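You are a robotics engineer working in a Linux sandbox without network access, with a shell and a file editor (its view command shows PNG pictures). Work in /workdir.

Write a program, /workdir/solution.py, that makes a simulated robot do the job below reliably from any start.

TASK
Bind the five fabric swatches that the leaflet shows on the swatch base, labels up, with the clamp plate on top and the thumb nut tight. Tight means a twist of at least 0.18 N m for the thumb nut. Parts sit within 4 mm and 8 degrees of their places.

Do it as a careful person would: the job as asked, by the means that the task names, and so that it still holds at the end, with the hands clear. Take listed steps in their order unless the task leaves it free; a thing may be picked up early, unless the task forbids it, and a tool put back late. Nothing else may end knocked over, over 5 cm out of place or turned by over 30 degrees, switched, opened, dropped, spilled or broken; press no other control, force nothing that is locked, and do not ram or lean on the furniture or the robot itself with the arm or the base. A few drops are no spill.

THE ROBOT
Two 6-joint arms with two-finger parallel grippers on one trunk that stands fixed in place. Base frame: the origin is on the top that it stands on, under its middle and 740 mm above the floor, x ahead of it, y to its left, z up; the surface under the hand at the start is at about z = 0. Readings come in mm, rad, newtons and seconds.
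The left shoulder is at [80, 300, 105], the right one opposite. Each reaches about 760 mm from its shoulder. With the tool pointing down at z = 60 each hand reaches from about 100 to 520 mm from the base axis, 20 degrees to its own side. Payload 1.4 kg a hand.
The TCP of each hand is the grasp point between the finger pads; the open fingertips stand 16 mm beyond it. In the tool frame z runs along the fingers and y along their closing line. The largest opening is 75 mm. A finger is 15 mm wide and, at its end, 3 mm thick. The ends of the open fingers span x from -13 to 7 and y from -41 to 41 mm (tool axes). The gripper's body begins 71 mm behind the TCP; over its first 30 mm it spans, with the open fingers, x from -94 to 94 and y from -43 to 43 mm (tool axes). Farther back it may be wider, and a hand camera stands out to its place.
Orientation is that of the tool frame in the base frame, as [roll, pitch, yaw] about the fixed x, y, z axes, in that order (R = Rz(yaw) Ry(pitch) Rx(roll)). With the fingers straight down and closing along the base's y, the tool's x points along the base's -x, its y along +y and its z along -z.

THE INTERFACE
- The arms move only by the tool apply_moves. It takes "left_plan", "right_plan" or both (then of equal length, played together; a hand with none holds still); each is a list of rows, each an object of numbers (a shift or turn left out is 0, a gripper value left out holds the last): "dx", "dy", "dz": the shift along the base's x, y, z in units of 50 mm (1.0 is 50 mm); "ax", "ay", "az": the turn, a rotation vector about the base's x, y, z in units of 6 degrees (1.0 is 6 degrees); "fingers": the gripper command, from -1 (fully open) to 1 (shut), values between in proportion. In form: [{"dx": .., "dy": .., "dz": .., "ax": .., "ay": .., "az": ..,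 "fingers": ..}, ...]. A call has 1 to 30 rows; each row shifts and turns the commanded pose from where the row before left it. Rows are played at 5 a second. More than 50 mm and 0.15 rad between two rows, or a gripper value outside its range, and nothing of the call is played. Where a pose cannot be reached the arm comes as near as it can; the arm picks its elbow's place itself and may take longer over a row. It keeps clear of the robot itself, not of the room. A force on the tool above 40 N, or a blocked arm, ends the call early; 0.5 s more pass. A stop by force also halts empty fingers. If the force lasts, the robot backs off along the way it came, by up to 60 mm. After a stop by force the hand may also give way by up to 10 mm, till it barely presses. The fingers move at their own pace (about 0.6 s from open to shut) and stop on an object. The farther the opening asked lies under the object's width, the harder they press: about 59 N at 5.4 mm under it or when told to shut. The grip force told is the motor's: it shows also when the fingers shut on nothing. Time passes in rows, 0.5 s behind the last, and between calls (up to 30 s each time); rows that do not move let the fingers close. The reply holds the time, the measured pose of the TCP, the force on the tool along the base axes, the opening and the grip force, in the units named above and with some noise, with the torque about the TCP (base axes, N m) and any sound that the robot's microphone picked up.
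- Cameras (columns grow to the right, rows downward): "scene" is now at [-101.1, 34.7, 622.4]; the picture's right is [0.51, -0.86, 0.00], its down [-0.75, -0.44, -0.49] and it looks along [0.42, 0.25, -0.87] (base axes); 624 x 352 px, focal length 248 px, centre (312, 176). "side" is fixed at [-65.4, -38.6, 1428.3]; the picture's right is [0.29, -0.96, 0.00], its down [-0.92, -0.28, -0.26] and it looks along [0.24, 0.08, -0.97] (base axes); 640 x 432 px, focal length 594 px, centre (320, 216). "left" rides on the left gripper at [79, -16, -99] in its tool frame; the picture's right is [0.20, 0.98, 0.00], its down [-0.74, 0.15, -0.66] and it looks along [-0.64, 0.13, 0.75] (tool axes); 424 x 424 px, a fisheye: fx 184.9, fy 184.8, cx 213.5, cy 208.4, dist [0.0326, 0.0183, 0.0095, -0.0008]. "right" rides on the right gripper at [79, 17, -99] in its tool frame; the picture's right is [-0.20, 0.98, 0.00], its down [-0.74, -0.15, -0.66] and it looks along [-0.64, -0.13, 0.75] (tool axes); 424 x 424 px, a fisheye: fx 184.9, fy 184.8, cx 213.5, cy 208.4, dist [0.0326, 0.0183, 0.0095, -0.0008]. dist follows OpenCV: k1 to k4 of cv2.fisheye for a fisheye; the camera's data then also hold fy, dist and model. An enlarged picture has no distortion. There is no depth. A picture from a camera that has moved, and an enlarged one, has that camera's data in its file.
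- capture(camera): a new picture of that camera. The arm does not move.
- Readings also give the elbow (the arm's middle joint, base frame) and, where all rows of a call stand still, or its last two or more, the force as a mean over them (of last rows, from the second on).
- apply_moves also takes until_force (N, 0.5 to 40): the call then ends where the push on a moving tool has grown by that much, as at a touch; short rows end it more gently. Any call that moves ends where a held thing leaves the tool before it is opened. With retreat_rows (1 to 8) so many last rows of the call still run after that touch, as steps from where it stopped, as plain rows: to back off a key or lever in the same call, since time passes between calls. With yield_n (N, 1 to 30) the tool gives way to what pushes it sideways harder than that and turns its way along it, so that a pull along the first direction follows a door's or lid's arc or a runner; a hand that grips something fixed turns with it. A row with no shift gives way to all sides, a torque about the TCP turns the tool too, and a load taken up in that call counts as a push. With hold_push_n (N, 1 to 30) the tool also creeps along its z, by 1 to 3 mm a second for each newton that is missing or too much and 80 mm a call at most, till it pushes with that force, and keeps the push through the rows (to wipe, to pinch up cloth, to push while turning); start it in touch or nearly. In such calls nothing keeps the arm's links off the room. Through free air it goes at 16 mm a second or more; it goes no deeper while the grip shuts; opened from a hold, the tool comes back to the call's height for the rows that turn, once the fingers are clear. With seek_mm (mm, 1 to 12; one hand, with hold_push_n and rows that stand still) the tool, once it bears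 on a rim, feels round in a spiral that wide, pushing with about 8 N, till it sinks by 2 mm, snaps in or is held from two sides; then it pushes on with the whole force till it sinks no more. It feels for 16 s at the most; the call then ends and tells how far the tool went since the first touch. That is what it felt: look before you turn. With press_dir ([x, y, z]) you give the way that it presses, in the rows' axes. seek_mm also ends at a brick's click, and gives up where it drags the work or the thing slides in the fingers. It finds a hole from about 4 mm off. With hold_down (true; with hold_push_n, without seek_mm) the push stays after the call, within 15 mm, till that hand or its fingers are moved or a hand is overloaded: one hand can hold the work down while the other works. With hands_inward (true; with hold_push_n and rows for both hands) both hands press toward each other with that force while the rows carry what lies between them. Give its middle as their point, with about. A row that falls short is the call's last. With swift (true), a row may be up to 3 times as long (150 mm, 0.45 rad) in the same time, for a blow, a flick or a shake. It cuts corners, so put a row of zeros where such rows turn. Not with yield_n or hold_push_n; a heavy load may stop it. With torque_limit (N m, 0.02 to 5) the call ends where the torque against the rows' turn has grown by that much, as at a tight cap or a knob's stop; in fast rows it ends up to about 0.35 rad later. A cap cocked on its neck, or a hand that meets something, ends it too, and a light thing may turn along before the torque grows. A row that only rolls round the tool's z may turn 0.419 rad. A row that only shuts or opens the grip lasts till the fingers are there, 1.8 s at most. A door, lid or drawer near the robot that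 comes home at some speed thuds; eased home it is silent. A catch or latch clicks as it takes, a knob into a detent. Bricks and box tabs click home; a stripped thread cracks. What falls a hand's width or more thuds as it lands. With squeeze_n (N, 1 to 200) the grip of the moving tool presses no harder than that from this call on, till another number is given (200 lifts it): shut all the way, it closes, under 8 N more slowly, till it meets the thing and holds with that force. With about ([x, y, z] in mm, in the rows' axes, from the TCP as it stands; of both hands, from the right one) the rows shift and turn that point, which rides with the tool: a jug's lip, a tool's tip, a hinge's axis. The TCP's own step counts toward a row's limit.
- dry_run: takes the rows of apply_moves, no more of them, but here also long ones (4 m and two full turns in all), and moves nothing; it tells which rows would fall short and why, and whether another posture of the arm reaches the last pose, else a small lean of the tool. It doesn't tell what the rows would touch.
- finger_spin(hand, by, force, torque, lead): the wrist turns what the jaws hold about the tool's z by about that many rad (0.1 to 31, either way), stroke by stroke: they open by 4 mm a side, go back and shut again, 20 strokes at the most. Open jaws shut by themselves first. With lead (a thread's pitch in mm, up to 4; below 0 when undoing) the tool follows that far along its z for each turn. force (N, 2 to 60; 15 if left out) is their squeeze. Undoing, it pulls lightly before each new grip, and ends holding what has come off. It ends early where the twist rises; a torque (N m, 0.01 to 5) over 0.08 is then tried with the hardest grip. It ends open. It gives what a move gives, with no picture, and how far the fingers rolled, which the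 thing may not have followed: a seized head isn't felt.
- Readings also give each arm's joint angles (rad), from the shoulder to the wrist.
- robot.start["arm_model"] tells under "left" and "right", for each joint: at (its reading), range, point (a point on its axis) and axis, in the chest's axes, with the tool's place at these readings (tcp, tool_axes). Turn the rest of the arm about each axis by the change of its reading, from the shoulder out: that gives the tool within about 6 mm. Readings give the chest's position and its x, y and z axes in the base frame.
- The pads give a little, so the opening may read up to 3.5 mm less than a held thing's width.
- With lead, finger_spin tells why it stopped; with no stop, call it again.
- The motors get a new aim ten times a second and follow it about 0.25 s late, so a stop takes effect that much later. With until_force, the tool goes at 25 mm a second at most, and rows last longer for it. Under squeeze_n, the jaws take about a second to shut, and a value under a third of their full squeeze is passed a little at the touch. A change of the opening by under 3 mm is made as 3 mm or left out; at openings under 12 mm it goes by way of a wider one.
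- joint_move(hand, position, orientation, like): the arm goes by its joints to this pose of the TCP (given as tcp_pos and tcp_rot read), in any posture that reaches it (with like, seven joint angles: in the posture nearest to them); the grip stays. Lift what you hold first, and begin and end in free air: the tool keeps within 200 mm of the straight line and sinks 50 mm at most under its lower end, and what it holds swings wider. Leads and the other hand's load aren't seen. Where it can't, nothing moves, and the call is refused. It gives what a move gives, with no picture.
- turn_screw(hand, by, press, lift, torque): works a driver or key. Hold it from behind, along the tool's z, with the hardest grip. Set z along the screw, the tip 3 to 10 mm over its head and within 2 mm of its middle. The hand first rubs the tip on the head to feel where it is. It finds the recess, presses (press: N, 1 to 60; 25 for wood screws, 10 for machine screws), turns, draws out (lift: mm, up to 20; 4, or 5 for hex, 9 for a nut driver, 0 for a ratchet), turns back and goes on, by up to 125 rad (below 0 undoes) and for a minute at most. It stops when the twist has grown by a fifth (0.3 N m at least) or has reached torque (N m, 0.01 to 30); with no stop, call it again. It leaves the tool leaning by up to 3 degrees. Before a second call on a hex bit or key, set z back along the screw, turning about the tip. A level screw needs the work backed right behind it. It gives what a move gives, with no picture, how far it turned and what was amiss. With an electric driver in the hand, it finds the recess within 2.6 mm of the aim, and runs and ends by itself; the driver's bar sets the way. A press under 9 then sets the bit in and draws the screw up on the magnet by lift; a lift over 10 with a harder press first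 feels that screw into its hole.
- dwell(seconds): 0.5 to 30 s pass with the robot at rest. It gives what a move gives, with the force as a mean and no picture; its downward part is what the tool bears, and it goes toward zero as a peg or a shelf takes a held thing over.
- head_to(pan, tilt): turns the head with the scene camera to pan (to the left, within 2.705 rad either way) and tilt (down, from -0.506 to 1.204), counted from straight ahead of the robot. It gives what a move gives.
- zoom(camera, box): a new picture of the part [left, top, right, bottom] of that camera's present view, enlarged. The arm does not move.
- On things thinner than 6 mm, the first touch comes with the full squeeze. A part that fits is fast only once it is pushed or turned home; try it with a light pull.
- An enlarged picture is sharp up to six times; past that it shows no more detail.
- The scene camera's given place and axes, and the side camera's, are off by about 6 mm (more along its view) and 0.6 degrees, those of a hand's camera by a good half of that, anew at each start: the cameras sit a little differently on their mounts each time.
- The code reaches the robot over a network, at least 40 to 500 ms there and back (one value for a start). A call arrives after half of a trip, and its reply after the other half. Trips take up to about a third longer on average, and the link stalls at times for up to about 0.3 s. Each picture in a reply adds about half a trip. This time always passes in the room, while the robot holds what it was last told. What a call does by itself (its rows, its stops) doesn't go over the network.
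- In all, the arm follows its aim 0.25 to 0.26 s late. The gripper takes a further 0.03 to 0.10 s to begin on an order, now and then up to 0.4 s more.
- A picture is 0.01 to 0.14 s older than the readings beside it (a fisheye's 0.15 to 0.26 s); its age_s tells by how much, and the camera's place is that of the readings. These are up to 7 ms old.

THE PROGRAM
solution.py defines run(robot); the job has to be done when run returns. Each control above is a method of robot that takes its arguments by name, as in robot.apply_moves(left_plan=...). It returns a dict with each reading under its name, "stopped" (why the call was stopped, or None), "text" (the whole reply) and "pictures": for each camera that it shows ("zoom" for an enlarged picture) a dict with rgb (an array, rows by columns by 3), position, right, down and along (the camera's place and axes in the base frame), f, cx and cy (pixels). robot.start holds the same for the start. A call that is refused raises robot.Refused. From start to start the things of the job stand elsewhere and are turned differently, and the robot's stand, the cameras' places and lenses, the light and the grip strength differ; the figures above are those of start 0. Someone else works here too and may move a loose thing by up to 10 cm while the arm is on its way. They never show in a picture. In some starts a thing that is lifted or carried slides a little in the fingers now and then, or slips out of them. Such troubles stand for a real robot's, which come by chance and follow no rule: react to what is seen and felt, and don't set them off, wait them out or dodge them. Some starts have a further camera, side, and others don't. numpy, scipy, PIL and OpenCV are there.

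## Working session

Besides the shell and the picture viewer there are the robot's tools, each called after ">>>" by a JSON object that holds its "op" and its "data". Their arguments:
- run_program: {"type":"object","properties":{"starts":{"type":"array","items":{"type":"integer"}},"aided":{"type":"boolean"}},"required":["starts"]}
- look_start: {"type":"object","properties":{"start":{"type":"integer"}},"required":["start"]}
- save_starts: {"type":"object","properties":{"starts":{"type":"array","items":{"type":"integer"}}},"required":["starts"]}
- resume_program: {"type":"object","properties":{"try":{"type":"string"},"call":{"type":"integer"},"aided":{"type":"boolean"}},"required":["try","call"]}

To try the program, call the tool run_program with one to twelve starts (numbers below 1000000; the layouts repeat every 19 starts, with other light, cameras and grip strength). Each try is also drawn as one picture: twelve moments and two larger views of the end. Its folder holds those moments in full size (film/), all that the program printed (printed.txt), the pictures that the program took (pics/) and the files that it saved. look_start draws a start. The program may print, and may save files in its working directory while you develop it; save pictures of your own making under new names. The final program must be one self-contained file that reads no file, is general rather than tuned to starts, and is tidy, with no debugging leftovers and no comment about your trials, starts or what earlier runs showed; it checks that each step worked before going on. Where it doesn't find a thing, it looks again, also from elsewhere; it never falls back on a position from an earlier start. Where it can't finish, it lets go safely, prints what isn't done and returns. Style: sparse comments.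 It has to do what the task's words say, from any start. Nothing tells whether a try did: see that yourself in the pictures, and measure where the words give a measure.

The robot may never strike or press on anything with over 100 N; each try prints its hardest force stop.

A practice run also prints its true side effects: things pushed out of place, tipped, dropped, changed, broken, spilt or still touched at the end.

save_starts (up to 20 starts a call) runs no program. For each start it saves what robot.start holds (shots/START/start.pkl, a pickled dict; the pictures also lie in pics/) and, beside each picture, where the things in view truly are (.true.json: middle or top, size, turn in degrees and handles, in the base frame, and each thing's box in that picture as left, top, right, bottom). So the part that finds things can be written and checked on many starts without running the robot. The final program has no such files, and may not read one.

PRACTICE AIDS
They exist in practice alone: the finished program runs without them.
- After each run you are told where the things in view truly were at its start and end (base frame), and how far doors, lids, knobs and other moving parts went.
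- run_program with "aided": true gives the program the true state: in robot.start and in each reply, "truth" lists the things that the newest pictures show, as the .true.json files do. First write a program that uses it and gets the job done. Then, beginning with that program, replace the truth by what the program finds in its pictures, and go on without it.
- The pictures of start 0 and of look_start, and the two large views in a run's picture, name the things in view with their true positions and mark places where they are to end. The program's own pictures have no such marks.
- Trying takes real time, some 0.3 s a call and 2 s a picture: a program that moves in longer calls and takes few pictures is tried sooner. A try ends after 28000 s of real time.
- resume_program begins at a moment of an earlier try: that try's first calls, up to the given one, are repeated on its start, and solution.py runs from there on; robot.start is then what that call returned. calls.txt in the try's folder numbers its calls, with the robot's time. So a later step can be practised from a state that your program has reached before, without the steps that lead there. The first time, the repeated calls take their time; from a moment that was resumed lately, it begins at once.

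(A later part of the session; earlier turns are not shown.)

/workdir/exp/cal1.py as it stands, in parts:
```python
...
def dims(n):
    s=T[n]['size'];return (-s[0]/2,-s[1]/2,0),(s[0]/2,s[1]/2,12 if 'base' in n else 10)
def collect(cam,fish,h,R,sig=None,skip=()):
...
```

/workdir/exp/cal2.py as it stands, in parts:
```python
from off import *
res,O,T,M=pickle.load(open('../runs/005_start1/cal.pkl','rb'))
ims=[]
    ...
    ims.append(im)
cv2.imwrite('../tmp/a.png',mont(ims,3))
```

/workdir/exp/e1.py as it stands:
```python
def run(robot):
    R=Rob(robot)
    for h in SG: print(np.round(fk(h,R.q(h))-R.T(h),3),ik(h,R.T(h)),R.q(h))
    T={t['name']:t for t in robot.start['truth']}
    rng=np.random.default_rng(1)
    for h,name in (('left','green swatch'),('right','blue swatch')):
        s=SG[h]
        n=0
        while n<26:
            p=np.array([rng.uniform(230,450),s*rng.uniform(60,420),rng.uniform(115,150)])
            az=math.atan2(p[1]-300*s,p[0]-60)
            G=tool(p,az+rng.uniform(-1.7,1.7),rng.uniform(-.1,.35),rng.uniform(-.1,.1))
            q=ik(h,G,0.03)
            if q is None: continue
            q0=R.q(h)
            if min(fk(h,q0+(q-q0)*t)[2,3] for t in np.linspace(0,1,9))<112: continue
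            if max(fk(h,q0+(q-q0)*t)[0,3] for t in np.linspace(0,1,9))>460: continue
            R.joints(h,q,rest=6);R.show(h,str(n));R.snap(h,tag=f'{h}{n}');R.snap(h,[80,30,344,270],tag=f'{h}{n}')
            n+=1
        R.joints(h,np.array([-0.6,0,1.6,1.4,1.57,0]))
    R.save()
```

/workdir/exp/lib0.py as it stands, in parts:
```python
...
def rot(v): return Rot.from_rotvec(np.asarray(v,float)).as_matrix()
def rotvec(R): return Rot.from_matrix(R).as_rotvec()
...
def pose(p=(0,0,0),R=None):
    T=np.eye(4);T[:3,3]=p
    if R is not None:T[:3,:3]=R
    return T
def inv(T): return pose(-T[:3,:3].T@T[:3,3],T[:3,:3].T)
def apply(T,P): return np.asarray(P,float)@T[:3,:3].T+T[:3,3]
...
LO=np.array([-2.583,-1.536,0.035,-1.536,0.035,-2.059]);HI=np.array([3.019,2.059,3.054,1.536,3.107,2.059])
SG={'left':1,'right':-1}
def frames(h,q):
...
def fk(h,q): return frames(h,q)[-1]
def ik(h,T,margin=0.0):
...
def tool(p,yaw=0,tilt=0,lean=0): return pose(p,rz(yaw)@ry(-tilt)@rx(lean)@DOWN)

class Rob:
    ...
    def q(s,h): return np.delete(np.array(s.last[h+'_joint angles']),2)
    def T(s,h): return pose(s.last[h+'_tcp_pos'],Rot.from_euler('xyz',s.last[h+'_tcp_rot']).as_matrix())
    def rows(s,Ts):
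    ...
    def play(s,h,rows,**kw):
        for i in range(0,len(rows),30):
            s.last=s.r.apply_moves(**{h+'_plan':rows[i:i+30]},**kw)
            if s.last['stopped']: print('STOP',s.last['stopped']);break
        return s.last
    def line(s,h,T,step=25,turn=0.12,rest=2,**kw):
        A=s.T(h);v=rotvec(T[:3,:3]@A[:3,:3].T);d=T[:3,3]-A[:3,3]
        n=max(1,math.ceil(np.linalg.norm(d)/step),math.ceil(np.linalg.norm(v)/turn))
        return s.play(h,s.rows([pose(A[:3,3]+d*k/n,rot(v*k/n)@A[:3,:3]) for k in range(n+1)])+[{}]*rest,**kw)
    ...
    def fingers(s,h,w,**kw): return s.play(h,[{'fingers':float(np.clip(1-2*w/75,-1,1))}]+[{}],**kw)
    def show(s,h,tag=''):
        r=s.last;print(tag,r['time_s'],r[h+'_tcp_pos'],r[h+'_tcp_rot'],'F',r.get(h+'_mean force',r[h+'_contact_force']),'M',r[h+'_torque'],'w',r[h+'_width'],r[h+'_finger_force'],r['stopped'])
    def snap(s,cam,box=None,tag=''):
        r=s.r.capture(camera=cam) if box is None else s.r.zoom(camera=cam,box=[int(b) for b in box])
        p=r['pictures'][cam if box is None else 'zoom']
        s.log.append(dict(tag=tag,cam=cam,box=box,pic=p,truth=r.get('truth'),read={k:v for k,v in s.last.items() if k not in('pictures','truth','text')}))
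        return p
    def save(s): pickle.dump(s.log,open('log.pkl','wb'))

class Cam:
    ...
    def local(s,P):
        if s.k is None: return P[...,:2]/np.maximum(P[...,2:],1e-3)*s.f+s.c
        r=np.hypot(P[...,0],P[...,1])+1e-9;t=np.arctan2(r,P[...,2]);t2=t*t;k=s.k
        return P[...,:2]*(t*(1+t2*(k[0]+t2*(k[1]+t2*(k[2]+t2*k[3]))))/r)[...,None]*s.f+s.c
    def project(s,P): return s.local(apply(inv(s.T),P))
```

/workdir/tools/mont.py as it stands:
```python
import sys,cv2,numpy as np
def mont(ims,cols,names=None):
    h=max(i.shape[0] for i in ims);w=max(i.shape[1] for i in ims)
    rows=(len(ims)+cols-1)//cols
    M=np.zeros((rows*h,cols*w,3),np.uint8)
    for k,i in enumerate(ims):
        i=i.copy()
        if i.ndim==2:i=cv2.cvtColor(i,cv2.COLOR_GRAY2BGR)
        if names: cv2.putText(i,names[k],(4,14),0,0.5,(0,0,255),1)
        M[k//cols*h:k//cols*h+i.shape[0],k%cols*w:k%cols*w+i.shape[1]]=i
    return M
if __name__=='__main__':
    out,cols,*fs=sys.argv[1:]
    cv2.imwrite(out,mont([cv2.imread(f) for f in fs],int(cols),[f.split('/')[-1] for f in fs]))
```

View /workdir/tmp/a.png

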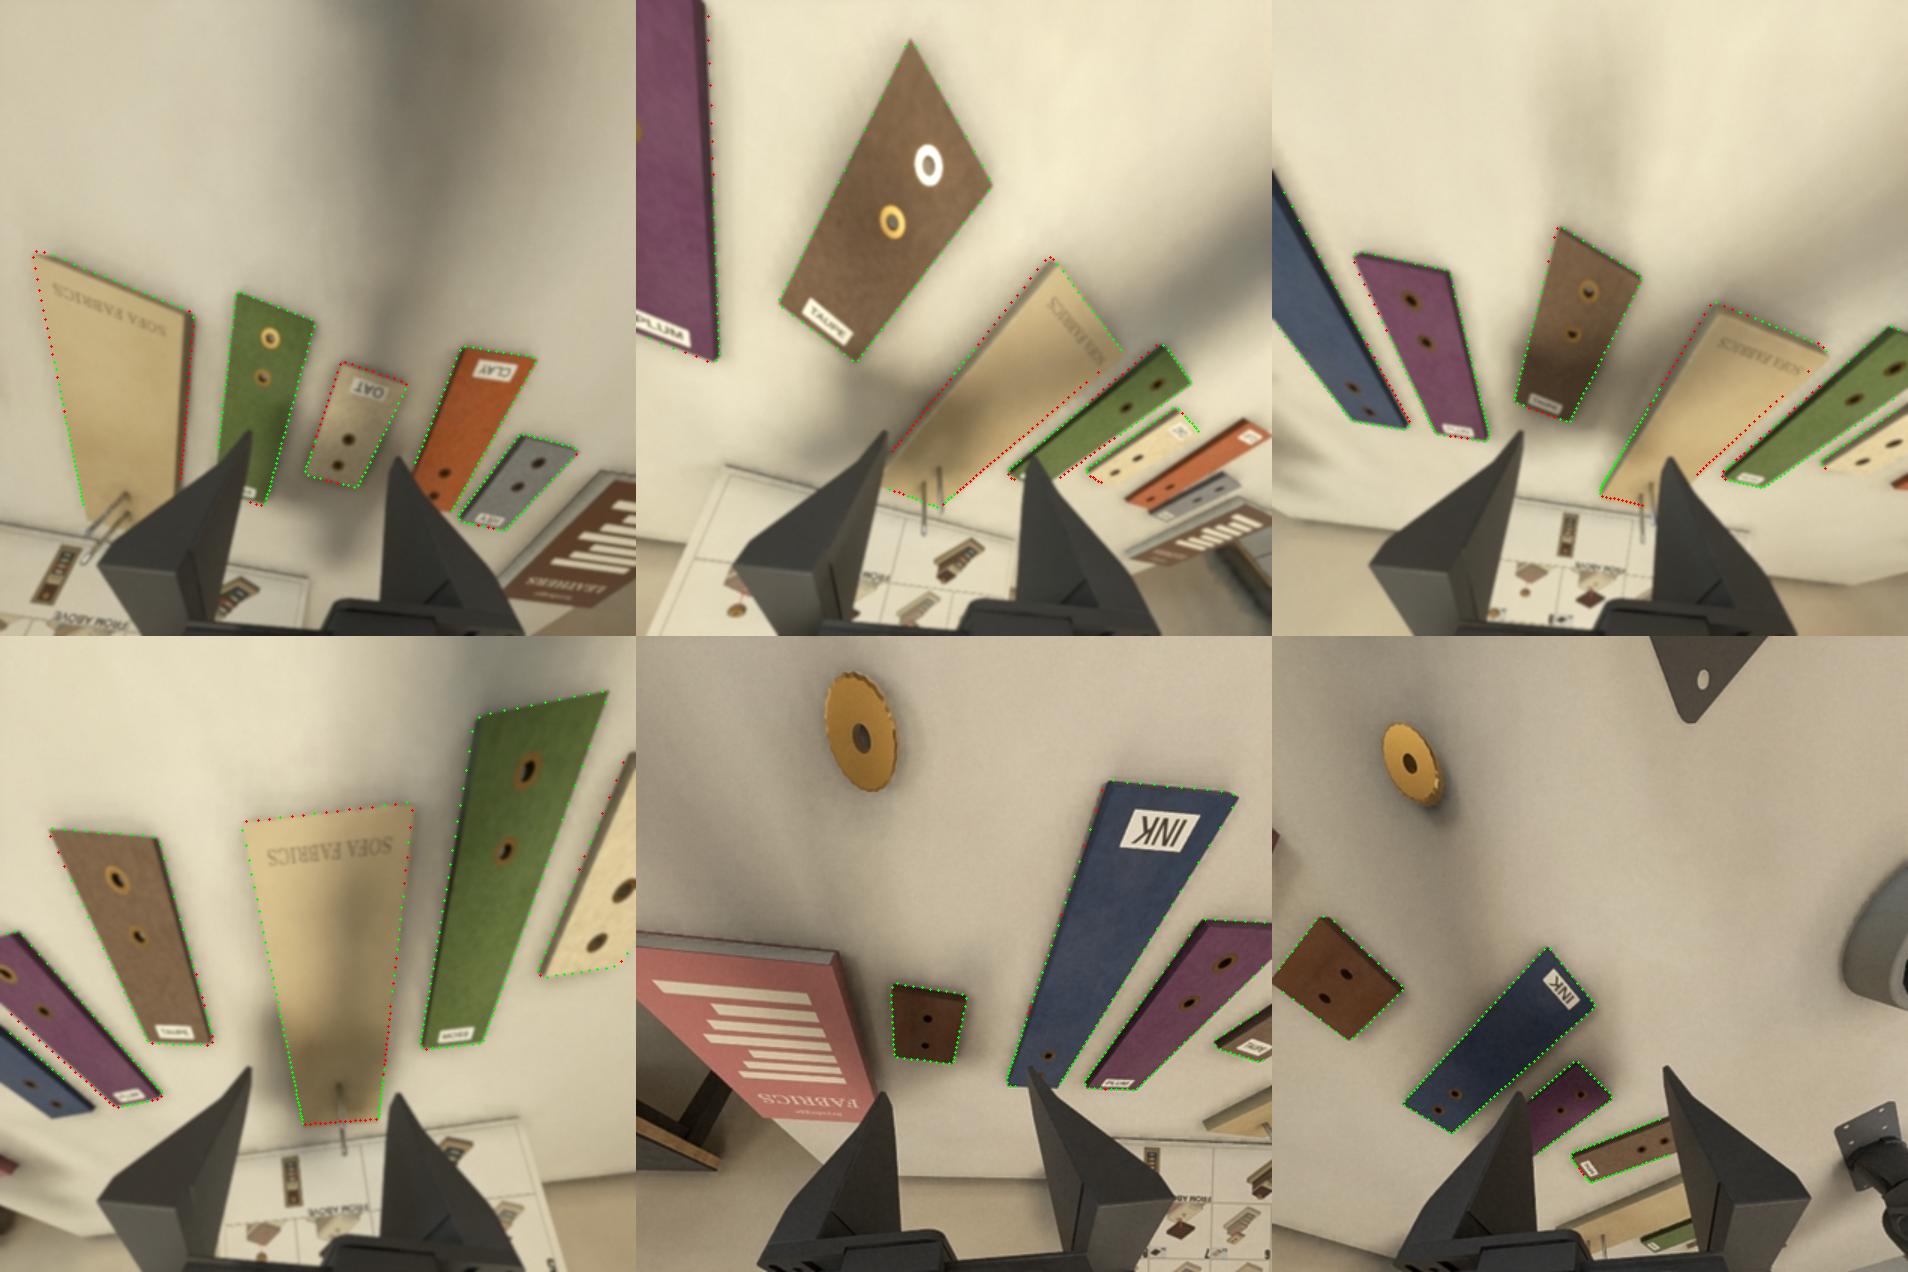

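```bash
cd /workdir/exp; sed -i "s/12 if 'base' in n/16 if 'base' in n/" cal1.py; python3 cal1.py ../runs/005_start1 | tail -9; cat > cal3.py <<'E'
from off import *
res,O,T,M=pickle.load(open('../runs/005_start1/cal.pkl','rb'))
def ortho(n,z,x0,x1,y0,y1,s=4):
    X,Y=np.meshgrid(np.arange(x0,x1,1/s),np.arange(y0,y1,1/s));P=apply(O[n],np.stack([X,Y,X*0+z],-1));acc=[];
    for r in res:
        c=r['z'];uv=c.project(P).astype(np.float32)
        if uv.min()<0 or uv.max()>423: continue
        fu=r['f'].project(P).round().astype(int).clip(0,423)
        if M[r['h']][fu[...,1],fu[...,0]].mean()>.02 or np.linalg.norm(P.mean((0,1))-c.T[:3,3])>330: continue
        acc.append(cv2.remap(c.rgb,uv[...,0],uv[...,1],cv2.INTER_CUBIC))
    print(n,len(acc))
    im=np.median(acc,0).astype(np.uint8)[:,:,::-1].copy() if acc else np.zeros((10,10,3),np.uint8)
    for y in range(int(math.ceil(y0/10))*10,int(y1),10): cv2.line(im,(0,int((y-y0)*s)),(14,int((y-y0)*s)),(0,0,255),1);cv2.putText(im,str(y),(15,int((y-y0)*s)+4),0,.35,(0,0,255))
    return im
ims=[ortho('green swatch',10,-35,35,-100,100),ortho('brown swatch',10,-35,35,-75,75),ortho('blue swatch',10,-35,35,-110,50),ortho('clamp plate',10,-35,35,-45,45),ortho('swatch base',16,-55,55,-135,20)]
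cv2.imwrite('../tmp/a.png',mont(ims,5)[:, :])
# error model
G=9.81
def model(h,q,p,T0,Tt):
    pass
for h in SG:
    rs=[r for r in res if r['h']==h and sum(len(o[1]) for o in r['of'])>120]
    for r in rs[:8]:
        Tt=pose(r['read'][h+'_tcp_pos'],Rot.from_euler('xyz',r['read'][h+'_tcp_rot']).as_matrix())
        X=inv(Tt)@r['T0'];true=r['f'].T@inv(X)
        print(h,X[:3,3],'tcp err',true[:3,3]-Tt[:3,3],'rot',np.degrees(rotvec(true[:3,:3]@Tt[:3,:3].T)))
E
python3 cal3.py
```

```text
swatch base [391.68 166.03   0.  ] [392.0, 166.0, 44.0] 0.2635874324023029
blue swatch [ 329.71 -156.2     0.  ] [330.0, -156.0, 5.0] 0.15708429981559
green swatch [345.29 281.08   0.  ] [345.0, 281.0, 5.0] 0.18108103754317073
orange swatch [321.7  467.37   0.  ] [322.0, 467.0, 5.0] 0.20120865629646717
brown swatch [311.4   38.86   0.  ] [311.0, 39.0, 5.0] 0.23276033336395596
cream swatch [334.08 367.85   0.  ] [334.0, 368.0, 5.0] 0.2411832975941044
clamp plate [ 363.13 -270.05    0.  ] [363.0, -270.0, 5.0] 0.14563128246393664
grey swatch [354.13 550.99   0.  ] [354.0, 550.0, 5.0] 0.1666420737441664
purple swatch [353.95 -69.88   0.  ] [354.0, -70.0, 5.0] 0.16960712729372435
green swatch 6
brown swatch 5
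blue swatch 9
clamp plate 12
swatch base 8
left [ 79.54 -15.93 -98.73] tcp err [ 2.38 -5.57  1.6 ] rot [-1.04  1.35  1.09]
left [ 78.69 -16.54 -98.49] tcp err [-0.84  5.33 -0.81] rot [1.16 2.4  1.41]
left [ 79.24 -17.28 -98.69] tcp err [ 0.01 -4.07  2.19] rot [-0.41  1.9   1.09]
left [ 78.72 -17.01 -98.41] tcp err [-0.51  7.03 -2.01] rot [1.79 2.06 1.22]
left [ 78.7  -17.43 -98.61] tcp err [-1.43 -0.23  0.87] rot [0.03 2.31 1.34]
left [ 79.67 -17.4  -98.91] tcp err [ 0.11  5.28 -2.02] rot [1.12 1.74 1.08]
left [ 78.43 -16.5  -98.29] tcp err [-1.75  4.12 -1.37] rot [1.27 2.34 1.02]
left [ 79.24 -17.27 -98.6 ] tcp err [-1.58  5.24 -1.04] rot [0.95 1.92 1.22]
right [ 79.4   16.72 -99.05] tcp err [-2.72 -0.43  2.22] rot [-2.37  0.52  1.86]
right [ 78.52  16.66 -98.9 ] tcp err [ 1.2  -2.76  4.3 ] rot [-1.65  0.58  2.26]
right [ 79.05  16.77 -98.69] tcp err [-1.25 -0.72  2.54] rot [-2.37  0.02  2.26]
right [ 79.45  16.5  -98.75] tcp err [-2.85  2.71  4.59] rot [-1.58  1.21  2.18]
right [ 79.69  16.95 -98.87] tcp err [-0.96 -1.68  1.94] rot [-2.62 -0.58  2.04]
right [ 78.99  17.08 -98.53] tcp err [ 2.01 -1.93  4.21] rot [-1.71 -0.87  2.59]
right [ 78.7   16.82 -98.46] tcp err [-1.02 -2.72  5.2 ] rot [-1.9   0.18  2.25]
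right [ 79.06  16.84 -98.65] tcp err [ 0.74 -3.62  3.65] rot [-2.2  -0.89  2.46]
```

View /workdir/tmp/a.png

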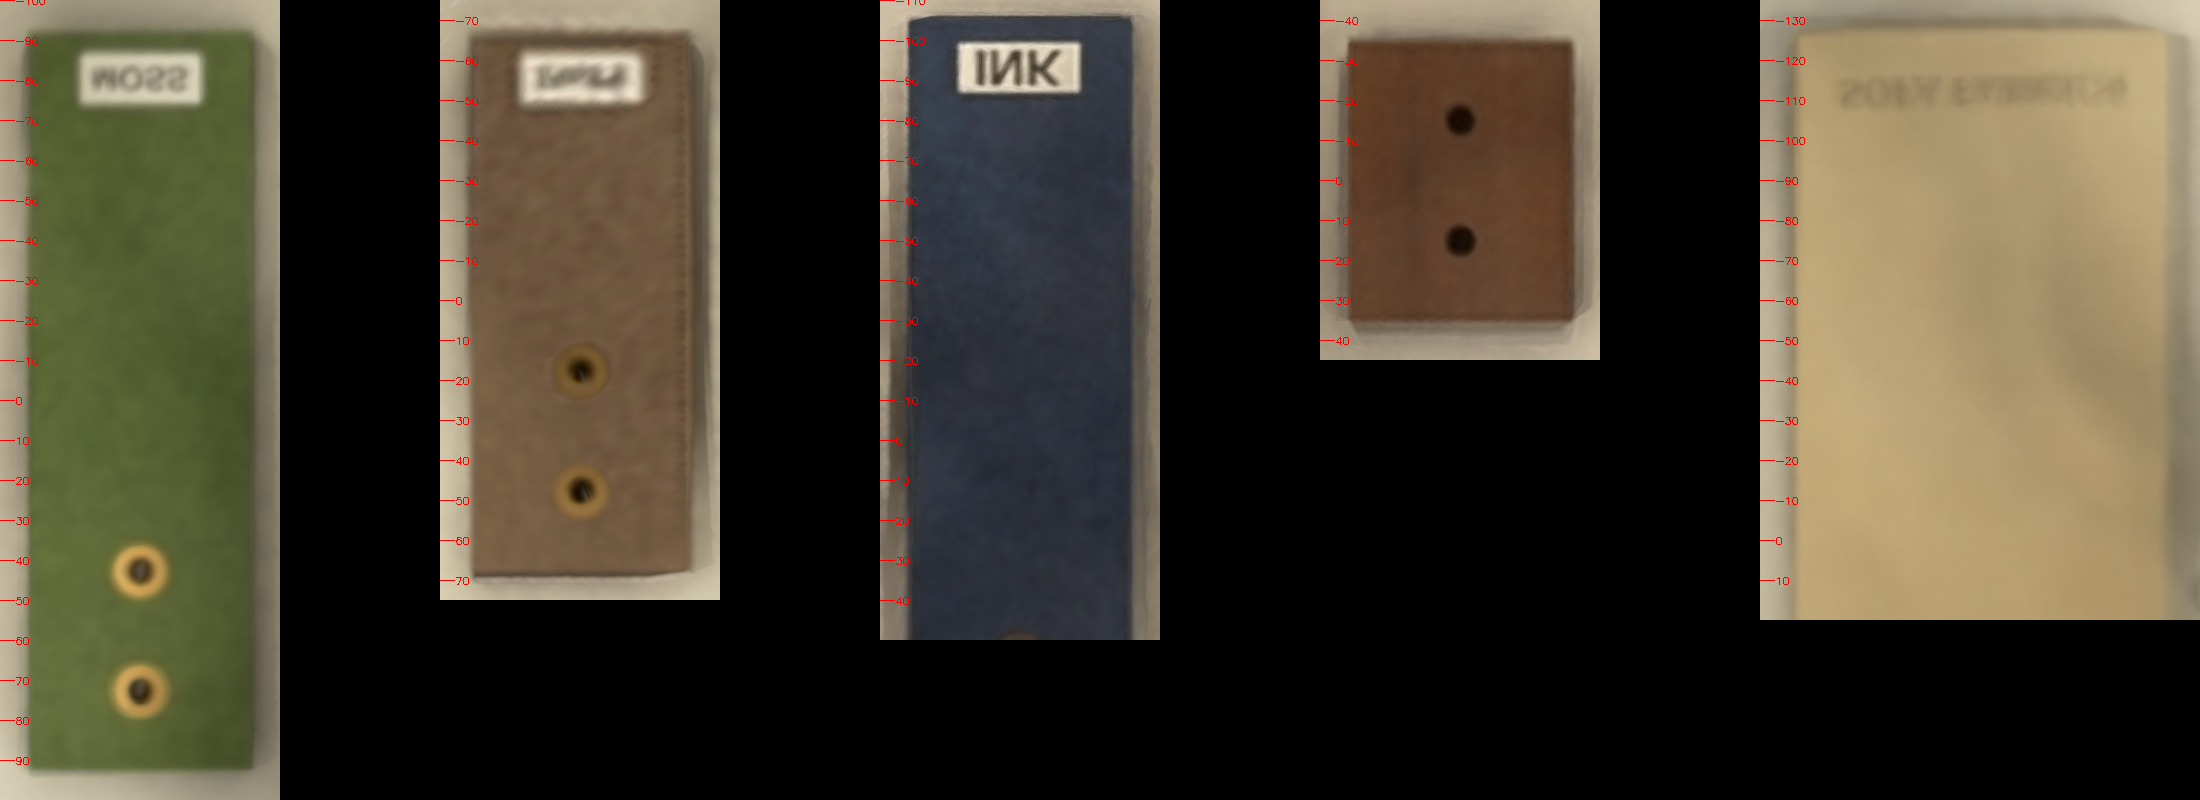

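```bash
cd /workdir/exp; cat > cal4.py <<'E'
from off import *
res,O,T,M=pickle.load(open(sys.argv[1]+'/cal.pkl','rb'))
def grav(h,q):
    F=frames(h,q);pts=[(1,apply(F[1],(0,0,130)),1.0),(2,apply(F[2],(120,0,50)),1.0),(3,apply(F[3],(0,0,-40)),.4),(4,apply(F[4],(0,0,-20)),.4),(5,apply(F[5],(-15,0,-70)),.7)]
    ax=[2,1,1,1,0,2];sg=[-SG[h],1,1,1,SG[h],SG[h]];tau=np.zeros(6)
    for j in range(6):
        for k,p,m in pts:
            if k>=j: tau[j]+=sg[j]*F[j][:3,ax[j]]@np.cross((p-F[j][:3,3])/1000,(0,0,-9.81*m))
    return tau
for h in SG:
    al=[r for r in res if r['h']==h]
    Xs=[inv(pose(r['read'][h+'_tcp_pos'],Rot.from_euler('xyz',r['read'][h+'_tcp_rot']).as_matrix()))@r['T0'] for r in al]
    X=pose(np.mean([x[:3,3] for x in Xs],0),Rot.from_matrix([x[:3,:3] for x in Xs]).mean().as_matrix())
    print(h,X[:3,3],X[:3,:3].round(4).tolist())
    for i,r in enumerate(al):
        r['q']=ik(h,r['T0']@inv(X),-.1);r['tau']=grav(h,r['q']);r['dir']=np.sign(r['q']-al[i-1]['q']) if i else np.zeros(6)
    rs=[r for r in al[1:] if sum(len(o[1]) for o in r['of'])>150]
    def err(p,use):
        p=p*use;out=[]
        for r in rs:
            dq=p[:6]+p[12:18]*r['tau']+p[18:24]*r['dir']+p[24:30]*np.tanh(r['tau']/.1)+p[36:42]*(r['q']-[0,0,1.57,1.57,1.57,0])
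            C=pose(p[30:33]*200,rot(p[33:36]))@fk(h,r['q']+dq)@X@pose(p[6:9]*200,rot(p[9:12]))
            A=C@inv(X);B=r['f'].T@inv(X)
            out.append(np.r_[A[:3,3]-B[:3,3],rotvec(A[:3,:3]@B[:3,:3].T)*200])
        return np.array(out)
    for name,blocks in (('off+mount',[0,1]),('+sag',[0,1,2]),('+dir',[0,1,3]),('+sag+dir',[0,1,2,3]),('+sag+sign',[0,1,2,4]),('+sag+base',[0,1,2,5]),('+sag+gain',[0,1,2,6]),('all',range(7))):
        use=np.zeros(42)
        for b in blocks: use[6*b:6*b+6]=1
        s=least_squares(lambda p:np.r_[err(p,use).ravel(),p*10],np.zeros(42),loss='soft_l1',f_scale=.5);e=err(s.x,use)
        print(h,name,len(rs),'rms mm',e[:,:3].std(0),'deg',np.degrees(e[:,3:].std(0)/200))
        if name in('+sag','+sag+dir','all'):
            for b in blocks: print('     ',b,np.degrees(s.x[6*b:6*b+6]))
E
python3 cal4.py ../runs/005_start1
```

```text
left [ 79.12 -16.81 -98.58] [[0.2032, -0.7387, -0.6427], [0.9791, 0.1528, 0.1339], [-0.0008, -0.6565, 0.7544]]
left off+mount 25 rms mm [0.68 4.01 1.99] deg [0.24 0.26 0.18]
left +sag 25 rms mm [0.61 3.77 1.55] deg [0.23 0.34 0.18]
      0 [-0.38  2.11 -6.95  1.54  0.31  0.46]
      1 [-0.18  0.47 -0.69  0.24 -0.07 -0.52]
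      2 [ 0.   -0.07  1.15  0.36 -2.14  0.1 ]
left +dir 25 rms mm [0.68 2.9  1.8 ] deg [0.21 0.32 0.28]
left +sag+dir 25 rms mm [0.55 2.75 1.59] deg [0.2  0.33 0.3 ]
      0 [-0.2   1.82 -5.86  2.16  0.31  0.53]
      1 [-0.13  0.06 -0.1   0.15  0.   -0.59]
      2 [-0.   -0.03  0.83  0.12 -3.35 -1.1 ]
      3 [-0.33 -0.08  0.02 -0.11 -0.13  0.05]
left +sag+sign 25 rms mm [0.63 3.65 1.55] deg [0.22 0.34 0.18]
left +sag+base 25 rms mm [0.41 0.64 0.39] deg [0.16 0.2  0.16]
left +sag+gain 25 rms mm [0.66 1.72 1.47] deg [0.23 0.31 0.55]
left all 25 rms mm [0.33 0.49 0.35] deg [0.14 0.16 0.12]
      0 [-1.2   0.09 -0.31  2.68 -0.41  0.56]
      1 [-0.18  0.71 -0.76  0.1   0.08 -0.52]
      2 [ 0.   -0.08  0.06 -0.23 -0.72  0.01]
      3 [-0.13 -0.05  0.01 -0.02 -0.13 -0.04]
      4 [ 0.    0.09 -0.31  0.08 -0.05  0.1 ]
      5 [ 1.8   0.77 -3.33  0.61 -0.47 -0.96]
      6 [ 0.21  0.9  -0.26 -1.05 -0.37 -0.04]
right [ 79.12  16.67 -98.76] [[-0.2025, -0.7382, -0.6434], [0.9793, -0.1534, -0.1323], [-0.001, -0.6569, 0.754]]
right off+mount 19 rms mm [0.84 1.04 1.03] deg [0.31 0.17 0.14]
right +sag 19 rms mm [0.87 0.99 0.6 ] deg [0.31 0.19 0.13]
      0 [ 0.51  1.5  -3.09  0.94  1.73 -0.93]
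      1 [ 0.04  0.33 -1.21 -0.1   0.58 -0.76]
      2 [ 0.   -0.07  0.42  0.26 -0.45  1.5 ]
right +dir 19 rms mm [0.79 0.75 0.81] deg [0.26 0.19 0.12]
right +sag+dir 19 rms mm [0.79 0.77 0.54] deg [0.24 0.22 0.11]
      0 [ 0.48  1.42 -3.06  1.29  1.66 -0.95]
      1 [ 0.05  0.08 -0.92 -0.13  0.57 -0.81]
      2 [ 0.   -0.05  0.35  0.1  -0.93  2.11]
      3 [-0.07 -0.01  0.06 -0.06 -0.15 -0.08]
right +sag+sign 19 rms mm [0.85 0.99 0.58] deg [0.3  0.19 0.12]
right +sag+base 19 rms mm [0.56 0.51 0.49] deg [0.2  0.13 0.12]
right +sag+gain 19 rms mm [0.59 0.62 0.51] deg [0.29 0.17 0.18]
right all 19 rms mm [0.45 0.42 0.36] deg [0.14 0.1  0.08]
      0 [-0.37 -0.56 -0.09  1.59  1.41 -1.1 ]
      1 [ 0.03 -0.33 -0.52 -0.11  0.71 -0.86]
      2 [-0.    0.4  -0.12  0.91  1.08  0.07]
      3 [-0.06 -0.09 -0.02 -0.03 -0.08 -0.06]
      4 [ 0.   -0.56 -0.09  0.02 -0.15  0.76]
      5 [ 0.51  0.53  0.03  0.06 -0.77  0.56]
      6 [ 0.07 -2.22  0.57  0.46 -0.78  0.01]
```

```bash
cd /workdir/exp; python3 - <<'E'
import re
s=open('cal4.py').read()
s=s[:s.index("    for name,blocks")]+'''    for name,blocks in (('off+mount+tr',[0,1]),('+sag',[0,1,2]),('+dir',[0,1,3]),('+sag+dir',[0,1,2,3]),('+sag+sign',[0,1,2,4]),('+sag+sign+dir',[0,1,2,3,4]),('+sag+base',[0,1,2,5]),('+sag+gain',[0,1,2,6]),('all',range(7))):
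        use=np.zeros(42);use[30:33]=1
        for b in blocks: use[6*b:6*b+6]=1
        s=least_squares(lambda p:np.r_[err(p,use).ravel(),p*np.r_[[10]*12,[60]*6,[30]*12,[3]*3,[30]*9]],np.zeros(42),loss='soft_l1',f_scale=.5);e=err(s.x,use)
        print(h,name,len(rs),'rms mm',e[:,:3].std(0),'deg',np.degrees(e[:,3:].std(0)/200))
        if name in('off+mount+tr','+sag+dir'):
            for b in blocks: print('     ',b,np.degrees(s.x[6*b:6*b+6]))
            print('      tr',s.x[30:33]*200,'mount',s.x[6:9]*200)
'''
open('cal4.py','w').write(s)
E
python3 cal4.py ../runs/005_start1
```

```text
left [ 79.12 -16.81 -98.58] [[0.2032, -0.7387, -0.6427], [0.9791, 0.1528, 0.1339], [-0.0008, -0.6565, 0.7544]]
left off+mount+tr 25 rms mm [0.53 0.81 1.5 ] deg [0.22 0.29 0.17]
      0 [ 0.02 -0.32 -0.61  3.11  0.19  0.69]
      1 [-0.3   1.43 -1.67  0.18  0.17 -0.51]
      tr [ 10.13  -0.25 -12.45] mount [-1.03  5.   -5.82]
left +sag 25 rms mm [0.46 0.75 1.32] deg [0.23 0.28 0.17]
left +dir 25 rms mm [0.47 0.63 1.47] deg [0.21 0.26 0.16]
left +sag+dir 25 rms mm [0.44 0.61 1.31] deg [0.22 0.24 0.16]
      0 [ 0.03 -0.89 -2.96  3.03  0.2   0.69]
      1 [-0.27  0.75 -0.96  0.13  0.17 -0.53]
      2 [ 0.    0.1   0.48  0.3  -0.46  0.01]
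      3 [-0.08 -0.08  0.   -0.08 -0.11 -0.05]
      tr [ 9.75 -0.22 -8.7 ] mount [-0.94  2.63 -3.34]
left +sag+sign 25 rms mm [0.46 0.75 1.32] deg [0.23 0.28 0.17]
left +sag+sign+dir 25 rms mm [0.45 0.62 1.3 ] deg [0.2  0.24 0.16]
left +sag+base 25 rms mm [0.42 0.65 0.38] deg [0.17 0.19 0.16]
left +sag+gain 25 rms mm [0.48 0.67 1.32] deg [0.23 0.27 0.15]
left all 25 rms mm [0.33 0.49 0.34] deg [0.14 0.16 0.12]
right [ 79.12  16.67 -98.76] [[-0.2025, -0.7382, -0.6434], [0.9793, -0.1534, -0.1323], [-0.001, -0.6569, 0.754]]
right off+mount+tr 19 rms mm [0.67 0.5  0.57] deg [0.31 0.16 0.14]
      0 [ 0.37  0.22  0.63  0.2   1.78 -1.  ]
      1 [ 0.06  0.47 -1.42 -0.08  0.69 -0.76]
      tr [3.36 2.57 2.18] mount [ 0.2   1.65 -4.97]
right +sag 19 rms mm [0.63 0.48 0.55] deg [0.3  0.14 0.14]
right +dir 19 rms mm [0.64 0.36 0.54] deg [0.26 0.16 0.11]
right +sag+dir 19 rms mm [0.6  0.4  0.51] deg [0.26 0.14 0.11]
      0 [ 0.35  0.36 -0.79  0.35  1.69 -1.  ]
      1 [ 0.08 -0.07 -0.87 -0.1   0.64 -0.85]
      2 [0.   0.01 0.22 0.44 0.02 0.04]
      3 [-0.03 -0.04  0.03 -0.05 -0.1  -0.07]
      tr [2.75 2.18 4.24] mount [ 0.27 -0.24 -3.02]
right +sag+sign 19 rms mm [0.6  0.5  0.54] deg [0.3  0.14 0.12]
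right +sag+sign+dir 19 rms mm [0.57 0.42 0.5 ] deg [0.25 0.14 0.1 ]
right +sag+base 19 rms mm [0.57 0.49 0.49] deg [0.21 0.13 0.13]
right +sag+gain 19 rms mm [0.46 0.53 0.55] deg [0.29 0.12 0.13]
right all 19 rms mm [0.45 0.43 0.41] deg [0.14 0.11 0.08]
```

```bash
cd /workdir/exp; cat > cal5.py <<'E'
from off import *
res,O,T,M=pickle.load(open('../runs/005_start1/cal.pkl','rb'))
XC={'left':pose((79.1,-16.8,-98.7),np.array([[0.2032, -0.7387, -0.6427], [0.9791, 0.1528, 0.1339], [-0.0008, -0.6565, 0.7544]])),
'right':pose((79.1,16.7,-98.7),np.array([[-0.2025, -0.7382, -0.6434], [0.9793, -0.1534, -0.1323], [-0.001, -0.6569, 0.754]]))}
out={}
for h in SG:
    X=XC[h];u,_,v=np.linalg.svd(X[:3,:3]);X[:3,:3]=u@v
    rs=[r for r in res if r['h']==h and sum(len(o[1]) for o in r['of'])>150]
    for r in rs:r['q']=ik(h,r['T0']@inv(X),-.1)
    def err(p):
        o=[]
        for r in rs:
            A=pose(p[:3]*200,rot(p[3:6]))@fk(h,r['q']+p[6:12])@pose(p[12:15]*200,rot(p[15:18]));B=r['f'].T@inv(X)
            o.append(np.r_[A[:3,3]-B[:3,3],rotvec(A[:3,:3]@B[:3,:3].T)*200])
        return np.array(o)
    s=least_squares(lambda p:np.r_[err(p).ravel(),p*np.r_[[3]*3,[30]*3,[10]*6,[60]*6]],np.zeros(18),loss='soft_l1',f_scale=.5)
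    print(h,err(s.x).std(0),s.x[12:15]*200);out[h]=s.x.round(5).tolist()
print(out);print({n:O[n].round(4).tolist() for n in O},file=open('O1.txt','w'));print(out,file=open('P1.txt','w'))
E
python3 cal5.py
cat > e2.py <<E
import numpy as np
PAR=$(cat P1.txt)
OBJ=$(cat O1.txt)
E
cat >> e2.py <<'E'
def true(h,q):
    p=np.array(PAR[h]);return pose(p[:3]*200,rot(p[3:6]))@fk(h,q+p[6:12])
def toread(h,G):
    p=np.array(PAR[h]);q=ik(h,inv(pose(p[:3]*200,rot(p[3:6])))@G,-.2)
    assert q is not None,G
    q=q-p[6:12]
    if (q<LO).any() or (q>HI).any(): print('limit',q)
    return fk(h,q)
def go(R,h,G,**kw):
    R.line(h,toread(h,G),rest=kw.pop('rest',4),**kw);A=true(h,ik(h,R.T(h),-.2));R.show(h,'go');print('    err',(A[:3,3]-G[:3,3]).round(1))
def zoomat(R,h,p,w,tag=''):
    c=Cam(R.snap(h));C=np.array(PAR[h]);A=true(h,ik(h,R.T(h),-.2))@pose(C[12:15]*200,rot(C[15:18]))@inv(R.T(h))@c.T
    u=c.local(apply(inv(A),p));R.snap(h,[max(0,u[0]-w),max(0,u[1]-w),min(424,u[0]+w),min(424,u[1]+w)],tag)
E
cat > e2b.py <<'E'
def run(robot):
    R=Rob(robot);h='left';B=np.array(OBJ['swatch base']);post=apply(B,(0,87.5,0));mid=apply(B,(0,72.5,0))
    for f in (75,50,25,0,75):
        R.fingers(h,f);R.play(h,[{}]*2);R.show(h);R.snap(h,[130,140,300,240],f'f{f}')
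    go(R,h,tool((post[0]-30,post[1]+30,120),-.5,.3));zoomat(R,h,post+(0,0,60),45,'posts')
    go(R,h,tool((post[0]-10,post[1],120),-1.6,.15));zoomat(R,h,post+(0,0,60),45,'posts');zoomat(R,h,post+(0,0,80),36,'tip')
    go(R,h,tool((post[0]-15,post[1]+20,120),-1.6,.15))
    yaw=math.atan2(-B[1,0],-B[0,0])+math.pi
    print('yaw',yaw)
    go(R,h,tool((mid[0],mid[1],120),yaw,0.1));zoomat(R,h,post+(0,0,60),60,'posts')
    go(R,h,tool((mid[0],mid[1],50),yaw,0.0),step=10);zoomat(R,h,post+(0,0,50),70,'posts')
    R.fingers(h,0);R.show(h);R.snap(h,[110,110,320,290],'held')
    R.play(h,[{}]*4);R.show(h,'before')
    go(R,h,tool((mid[0],mid[1],60),yaw,0.0),step=3);R.snap('side',[240,180,440,380],'lift');R.snap(h,None,'lift')
    go(R,h,tool((mid[0]-100,mid[1]-10,60),yaw,0.0),step=10);R.snap('side',[240,180,440,380],'carry')
    go(R,h,tool((mid[0]-100,mid[1]-10,50),yaw,0.0),step=3)
    R.fingers(h,70);R.show(h)
    go(R,h,tool((mid[0]-100,mid[1]-10,120),yaw,0.0),step=10)
    h='right';n=np.array([217,-285,7.])
    go(R,h,tool((230,-285,110),0,0));go(R,h,tool((190,-285,50),0,0));zoomat(R,h,n,36,'nut')
    go(R,h,tool((217,-285,30),0,0));zoomat(R,h,n,36,'nut')
    go(R,h,tool((217,-285,19),0,0),step=4);R.fingers(h,0);R.show(h);zoomat(R,h,n,36,'nut')
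    go(R,h,tool((217,-285,60),0,0),step=10);zoomat(R,h,n+(0,0,41),36,'nut')
    R.save()
E
cat lib0.py e2.py e2b.py > ../solution.py
```

```text
left [0.52 0.75 0.52 0.6  0.63 0.56] [ 0.34 -0.27 -5.47]
right [0.64 0.5  0.5  0.77 0.56 0.46] [ 1.57  2.7  -4.43]
{'left': [0.05321, 0.00967, -0.07892, 0.01165, -0.0061, -0.0003, -0.00386, -0.00148, -0.01751, 0.05974, -0.00771, 0.0172, 0.00168, -0.00133, -0.02734, 0.00541, 0.00289, -0.00016], 'right': [0.02235, 0.01291, 0.00709, 0.00134, -0.01087, 0.00085, 0.00433, 0.01292, 0.00875, 0.00622, 0.02765, -0.03418, 0.00786, 0.01351, -0.02216, -0.00069, -0.00074, -0.00242]}
```

>>> {"op": "run_program", "data": {"starts": [1], "aided": true}}

```text
start 1: the program ran to its end; ended at 71 s after 55 calls; force stops 0; side effects: sw nut is still touched; picture: runs/006_start1/film.png
truly, at the start (base frame, mm): swatch base middle [392.0, 166.0, 44.0], turned -98.0 degrees; blue swatch middle [330.0, -156.0, 5.0], turned -91.0 degrees; green swatch middle [345.0, 281.0, 5.0], turned 85.0 degrees; orange swatch middle [322.0, 467.0, 5.0], turned -84.0 degrees; brown swatch middle [311.0, 39.0, 5.0], turned 75.0 degrees; cream swatch middle [334.0, 368.0, 5.0], turned -94.0 degrees; clamp plate middle [363.0, -270.0, 5.0], turned 83.0 degrees; thumb nut middle [217.0, -285.0, 7.0], turned -3.0 degrees; pink catalogue middle [404.0, -405.0, 9.0], turned -93.0 degrees; purple swatch middle [354.0, -70.0, 5.0], turned 90.0 degrees; grey swatch middle [354.0, 550.0, 5.0], turned 90.0 degrees; leaflet middle [665.0, 166.0, 133.0], turned -91.0 degrees; brown catalogue middle [414.0, 705.0, 9.0], turned -86.0 degrees
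truly, at the end (base frame, mm): swatch base middle [286.0, 156.0, 44.0], turned -97.0 degrees; blue swatch middle [330.0, -156.0, 5.0], turned -91.0 degrees; green swatch middle [345.0, 281.0, 5.0], turned 85.0 degrees; orange swatch middle [322.0, 467.0, 5.0], turned -84.0 degrees; brown swatch middle [311.0, 39.0, 5.0], turned 75.0 degrees; cream swatch middle [334.0, 368.0, 5.0], turned -94.0 degrees; clamp plate middle [363.0, -270.0, 5.0], turned 83.0 degrees; thumb nut middle [219.0, -282.0, 48.0], turned -3.0 degrees; pink catalogue middle [404.0, -405.0, 9.0], turned -93.0 degrees; purple swatch middle [354.0, -70.0, 5.0], turned 90.0 degrees; leaflet middle [665.0, 166.0, 133.0], turned -91.0 degrees; grey swatch middle [354.0, 550.0, 5.0], turned 90.0 degrees
one
 15.3 [399.6, 295.8, 121.8] [-3.133, 0.007, -3.136] F [-0.46, -0.16, -0.42] M [-0.01, 0.03, 0.03] w 74.5 0.0 None
go 18.6 [445.8, 182.8, 126.1] [3.128, 0.326, 2.627] F [5.99, -1.95, 1.66] M [0.06, 0.05, 0.07] w 74.5 0.1 None
    err [-3.2  1.4 -1.2]
go 23.2 [474.0, 149.5, 128.2] [3.096, 0.176, 1.515] F [-3.12, 1.52, -0.77] M [0.04, -0.04, 0.05] w 74.5 0.1 None
    err [4.1 0.1 1.6]
go 27.0 [462.5, 169.1, 122.8] [3.126, 0.164, 1.519] F [6.39, -2.77, 1.26] M [0.03, 0.02, 0.03] w 74.5 0.1 None
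    err [-2.3 -0.8 -3.3]
yaw 4.578482704005372
go 28.8 [466.4, 148.9, 129.3] [3.091, 0.131, 1.408] F [-8.62, 3.35, -3.65] M [-0.07, -0.02, 0.08] w 74.5 0.0 None
    err [ 1.6 -2.3  2.6]
go 33.0 [460.5, 151.0, 56.2] [3.11, 0.016, 1.405] F [0.94, 0.19, 1.97] M [-0.04, 0.05, -0.03] w 74.5 0.0 None
    err [-2.3  0.5  0. ]
 35.6 [466.6, 150.4, 56.5] [3.086, 0.014, 1.405] F [-2.5, 1.85, 0.46] M [0.04, -0.02, -0.04] w 35.7 56.6 None
before 37.7 [466.6, 150.4, 56.5] [3.086, 0.014, 1.405] F [-6.02, 3.23, 0.2] M [0.01, -0.04, 0.0] w 35.7 56.9 None
go 40.1 [466.4, 150.2, 60.7] [3.095, 0.018, 1.407] F [-8.2, 4.38, -11.58] M [0.05, -0.61, -0.13] w 35.7 55.7 None
    err [ 3.5 -0.4 -5.6]
go 44.9 [365.9, 135.6, 66.3] [3.096, 0.035, 1.422] F [8.11, -4.49, -9.63] M [-0.12, -0.81, -0.02] w 35.7 56.6 None
    err [ 4.1 -4.3 -0.7]
go 47.9 [360.6, 139.3, 60.5] [3.103, 0.031, 1.421] F [10.48, -6.27, -1.95] M [0.17, 0.6, 0.2] w 35.7 55.4 None
    err [-1.1 -0.6  3.6]
 50.1 [362.3, 138.1, 59.4] [3.099, 0.035, 1.419] F [1.03, -0.02, -0.91] M [-0.03, -0.03, -0.01] w 69.6 0.0 None
go 53.1 [350.4, 147.4, 128.4] [3.108, 0.03, 1.419] F [-0.47, 0.7, -2.52] M [-0.1, 0.0, 0.03] w 69.6 0.1 None
    err [-12.8   7.3   1.6]
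go 56.1 [230.5, -282.9, 109.8] [3.119, 0.01, 3.11] F [2.95, -1.05, 1.81] M [-0.06, 0.07, 0.07] w 74.9 0.0 None
    err [ 0.6 -0.8 -0.3]
go 58.4 [191.2, -281.3, 50.9] [3.115, 0.014, 3.1] F [1.83, -0.74, 0.97] M [-0.06, 0.06, 0.04] w 74.9 0.0 None
    err [0.8 0.5 0.9]
go 61.4 [214.3, -282.2, 30.6] [3.116, 0.01, 3.089] F [-3.66, 0.78, -1.02] M [-0.07, 0.04, -0.02] w 74.9 0.1 None
    err [-3.5 -0.2  0.6]
go 64.8 [219.5, -282.4, 20.2] [3.112, 0.018, 3.098] F [-0.47, 0.26, 2.37] M [-0.05, 0.05, -0.04] w 74.9 0.1 None
    err [ 1.6 -0.4  1.2]
 66.4 [219.4, -282.3, 19.7] [3.109, 0.019, 3.098] F [2.89, 1.16, 0.58] M [-0.05, 0.02, -0.07] w 24.8 57.0 None
go 70.0 [219.5, -280.4, 60.4] [3.108, 0.021, 3.109] F [1.15, -0.61, -2.25] M [0.0, -0.02, -0.01] w 24.8 57.1 None
    err [2.1 1.6 0.3]
```

```bash
cd /workdir/runs/006_start1; head -8 printed.txt; python3 - <<'E'
import pickle,sys,cv2
sys.path.insert(0,'/workdir/tools');from mont import mont
L=[l for l in pickle.load(open('log.pkl','rb')) if l['tag']]
cv2.imwrite('/workdir/tmp/a.png',mont([cv2.resize(l['pic']['rgb'][:,:,::-1],(424,424)) for l in L],5,[l['tag'] for l in L]))
E
```

```text
 2.3 [399.5, 296.0, 121.7] [-3.133, 0.007, -3.136] F [-0.23, -0.27, -0.27] M [0.0, -0.01, -0.01] w 74.9 0.1 None
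 5.5 [399.5, 295.9, 121.7] [-3.133, 0.007, -3.136] F [-0.44, 0.01, -0.23] M [0.03, -0.01, 0.02] w 50.0 0.0 None
 8.6 [399.5, 295.7, 121.7] [-3.133, 0.007, -3.136] F [-0.28, 0.08, -0.17] M [0.02, -0.01, 0.0] w 24.8 0.0 None
 11.9 [399.6, 296.1, 121.7] [-3.133, 0.007, -3.136] F [-0.25, -0.07, -0.35] M [-0.01, 0.0, 0.01] w 0.0 43.6 None
 15.3 [399.6, 295.8, 121.8] [-3.133, 0.007, -3.136] F [-0.46, -0.16, -0.42] M [-0.01, 0.03, 0.03] w 74.5 0.0 None
go 18.6 [445.8, 182.8, 126.1] [3.128, 0.326, 2.627] F [5.99, -1.95, 1.66] M [0.06, 0.05, 0.07] w 74.5 0.1 None
    err [-3.2  1.4 -1.2]
go 23.2 [474.0, 149.5, 128.2] [3.096, 0.176, 1.515] F [-3.12, 1.52, -0.77] M [0.04, -0.04, 0.05] w 74.5 0.1 None
```

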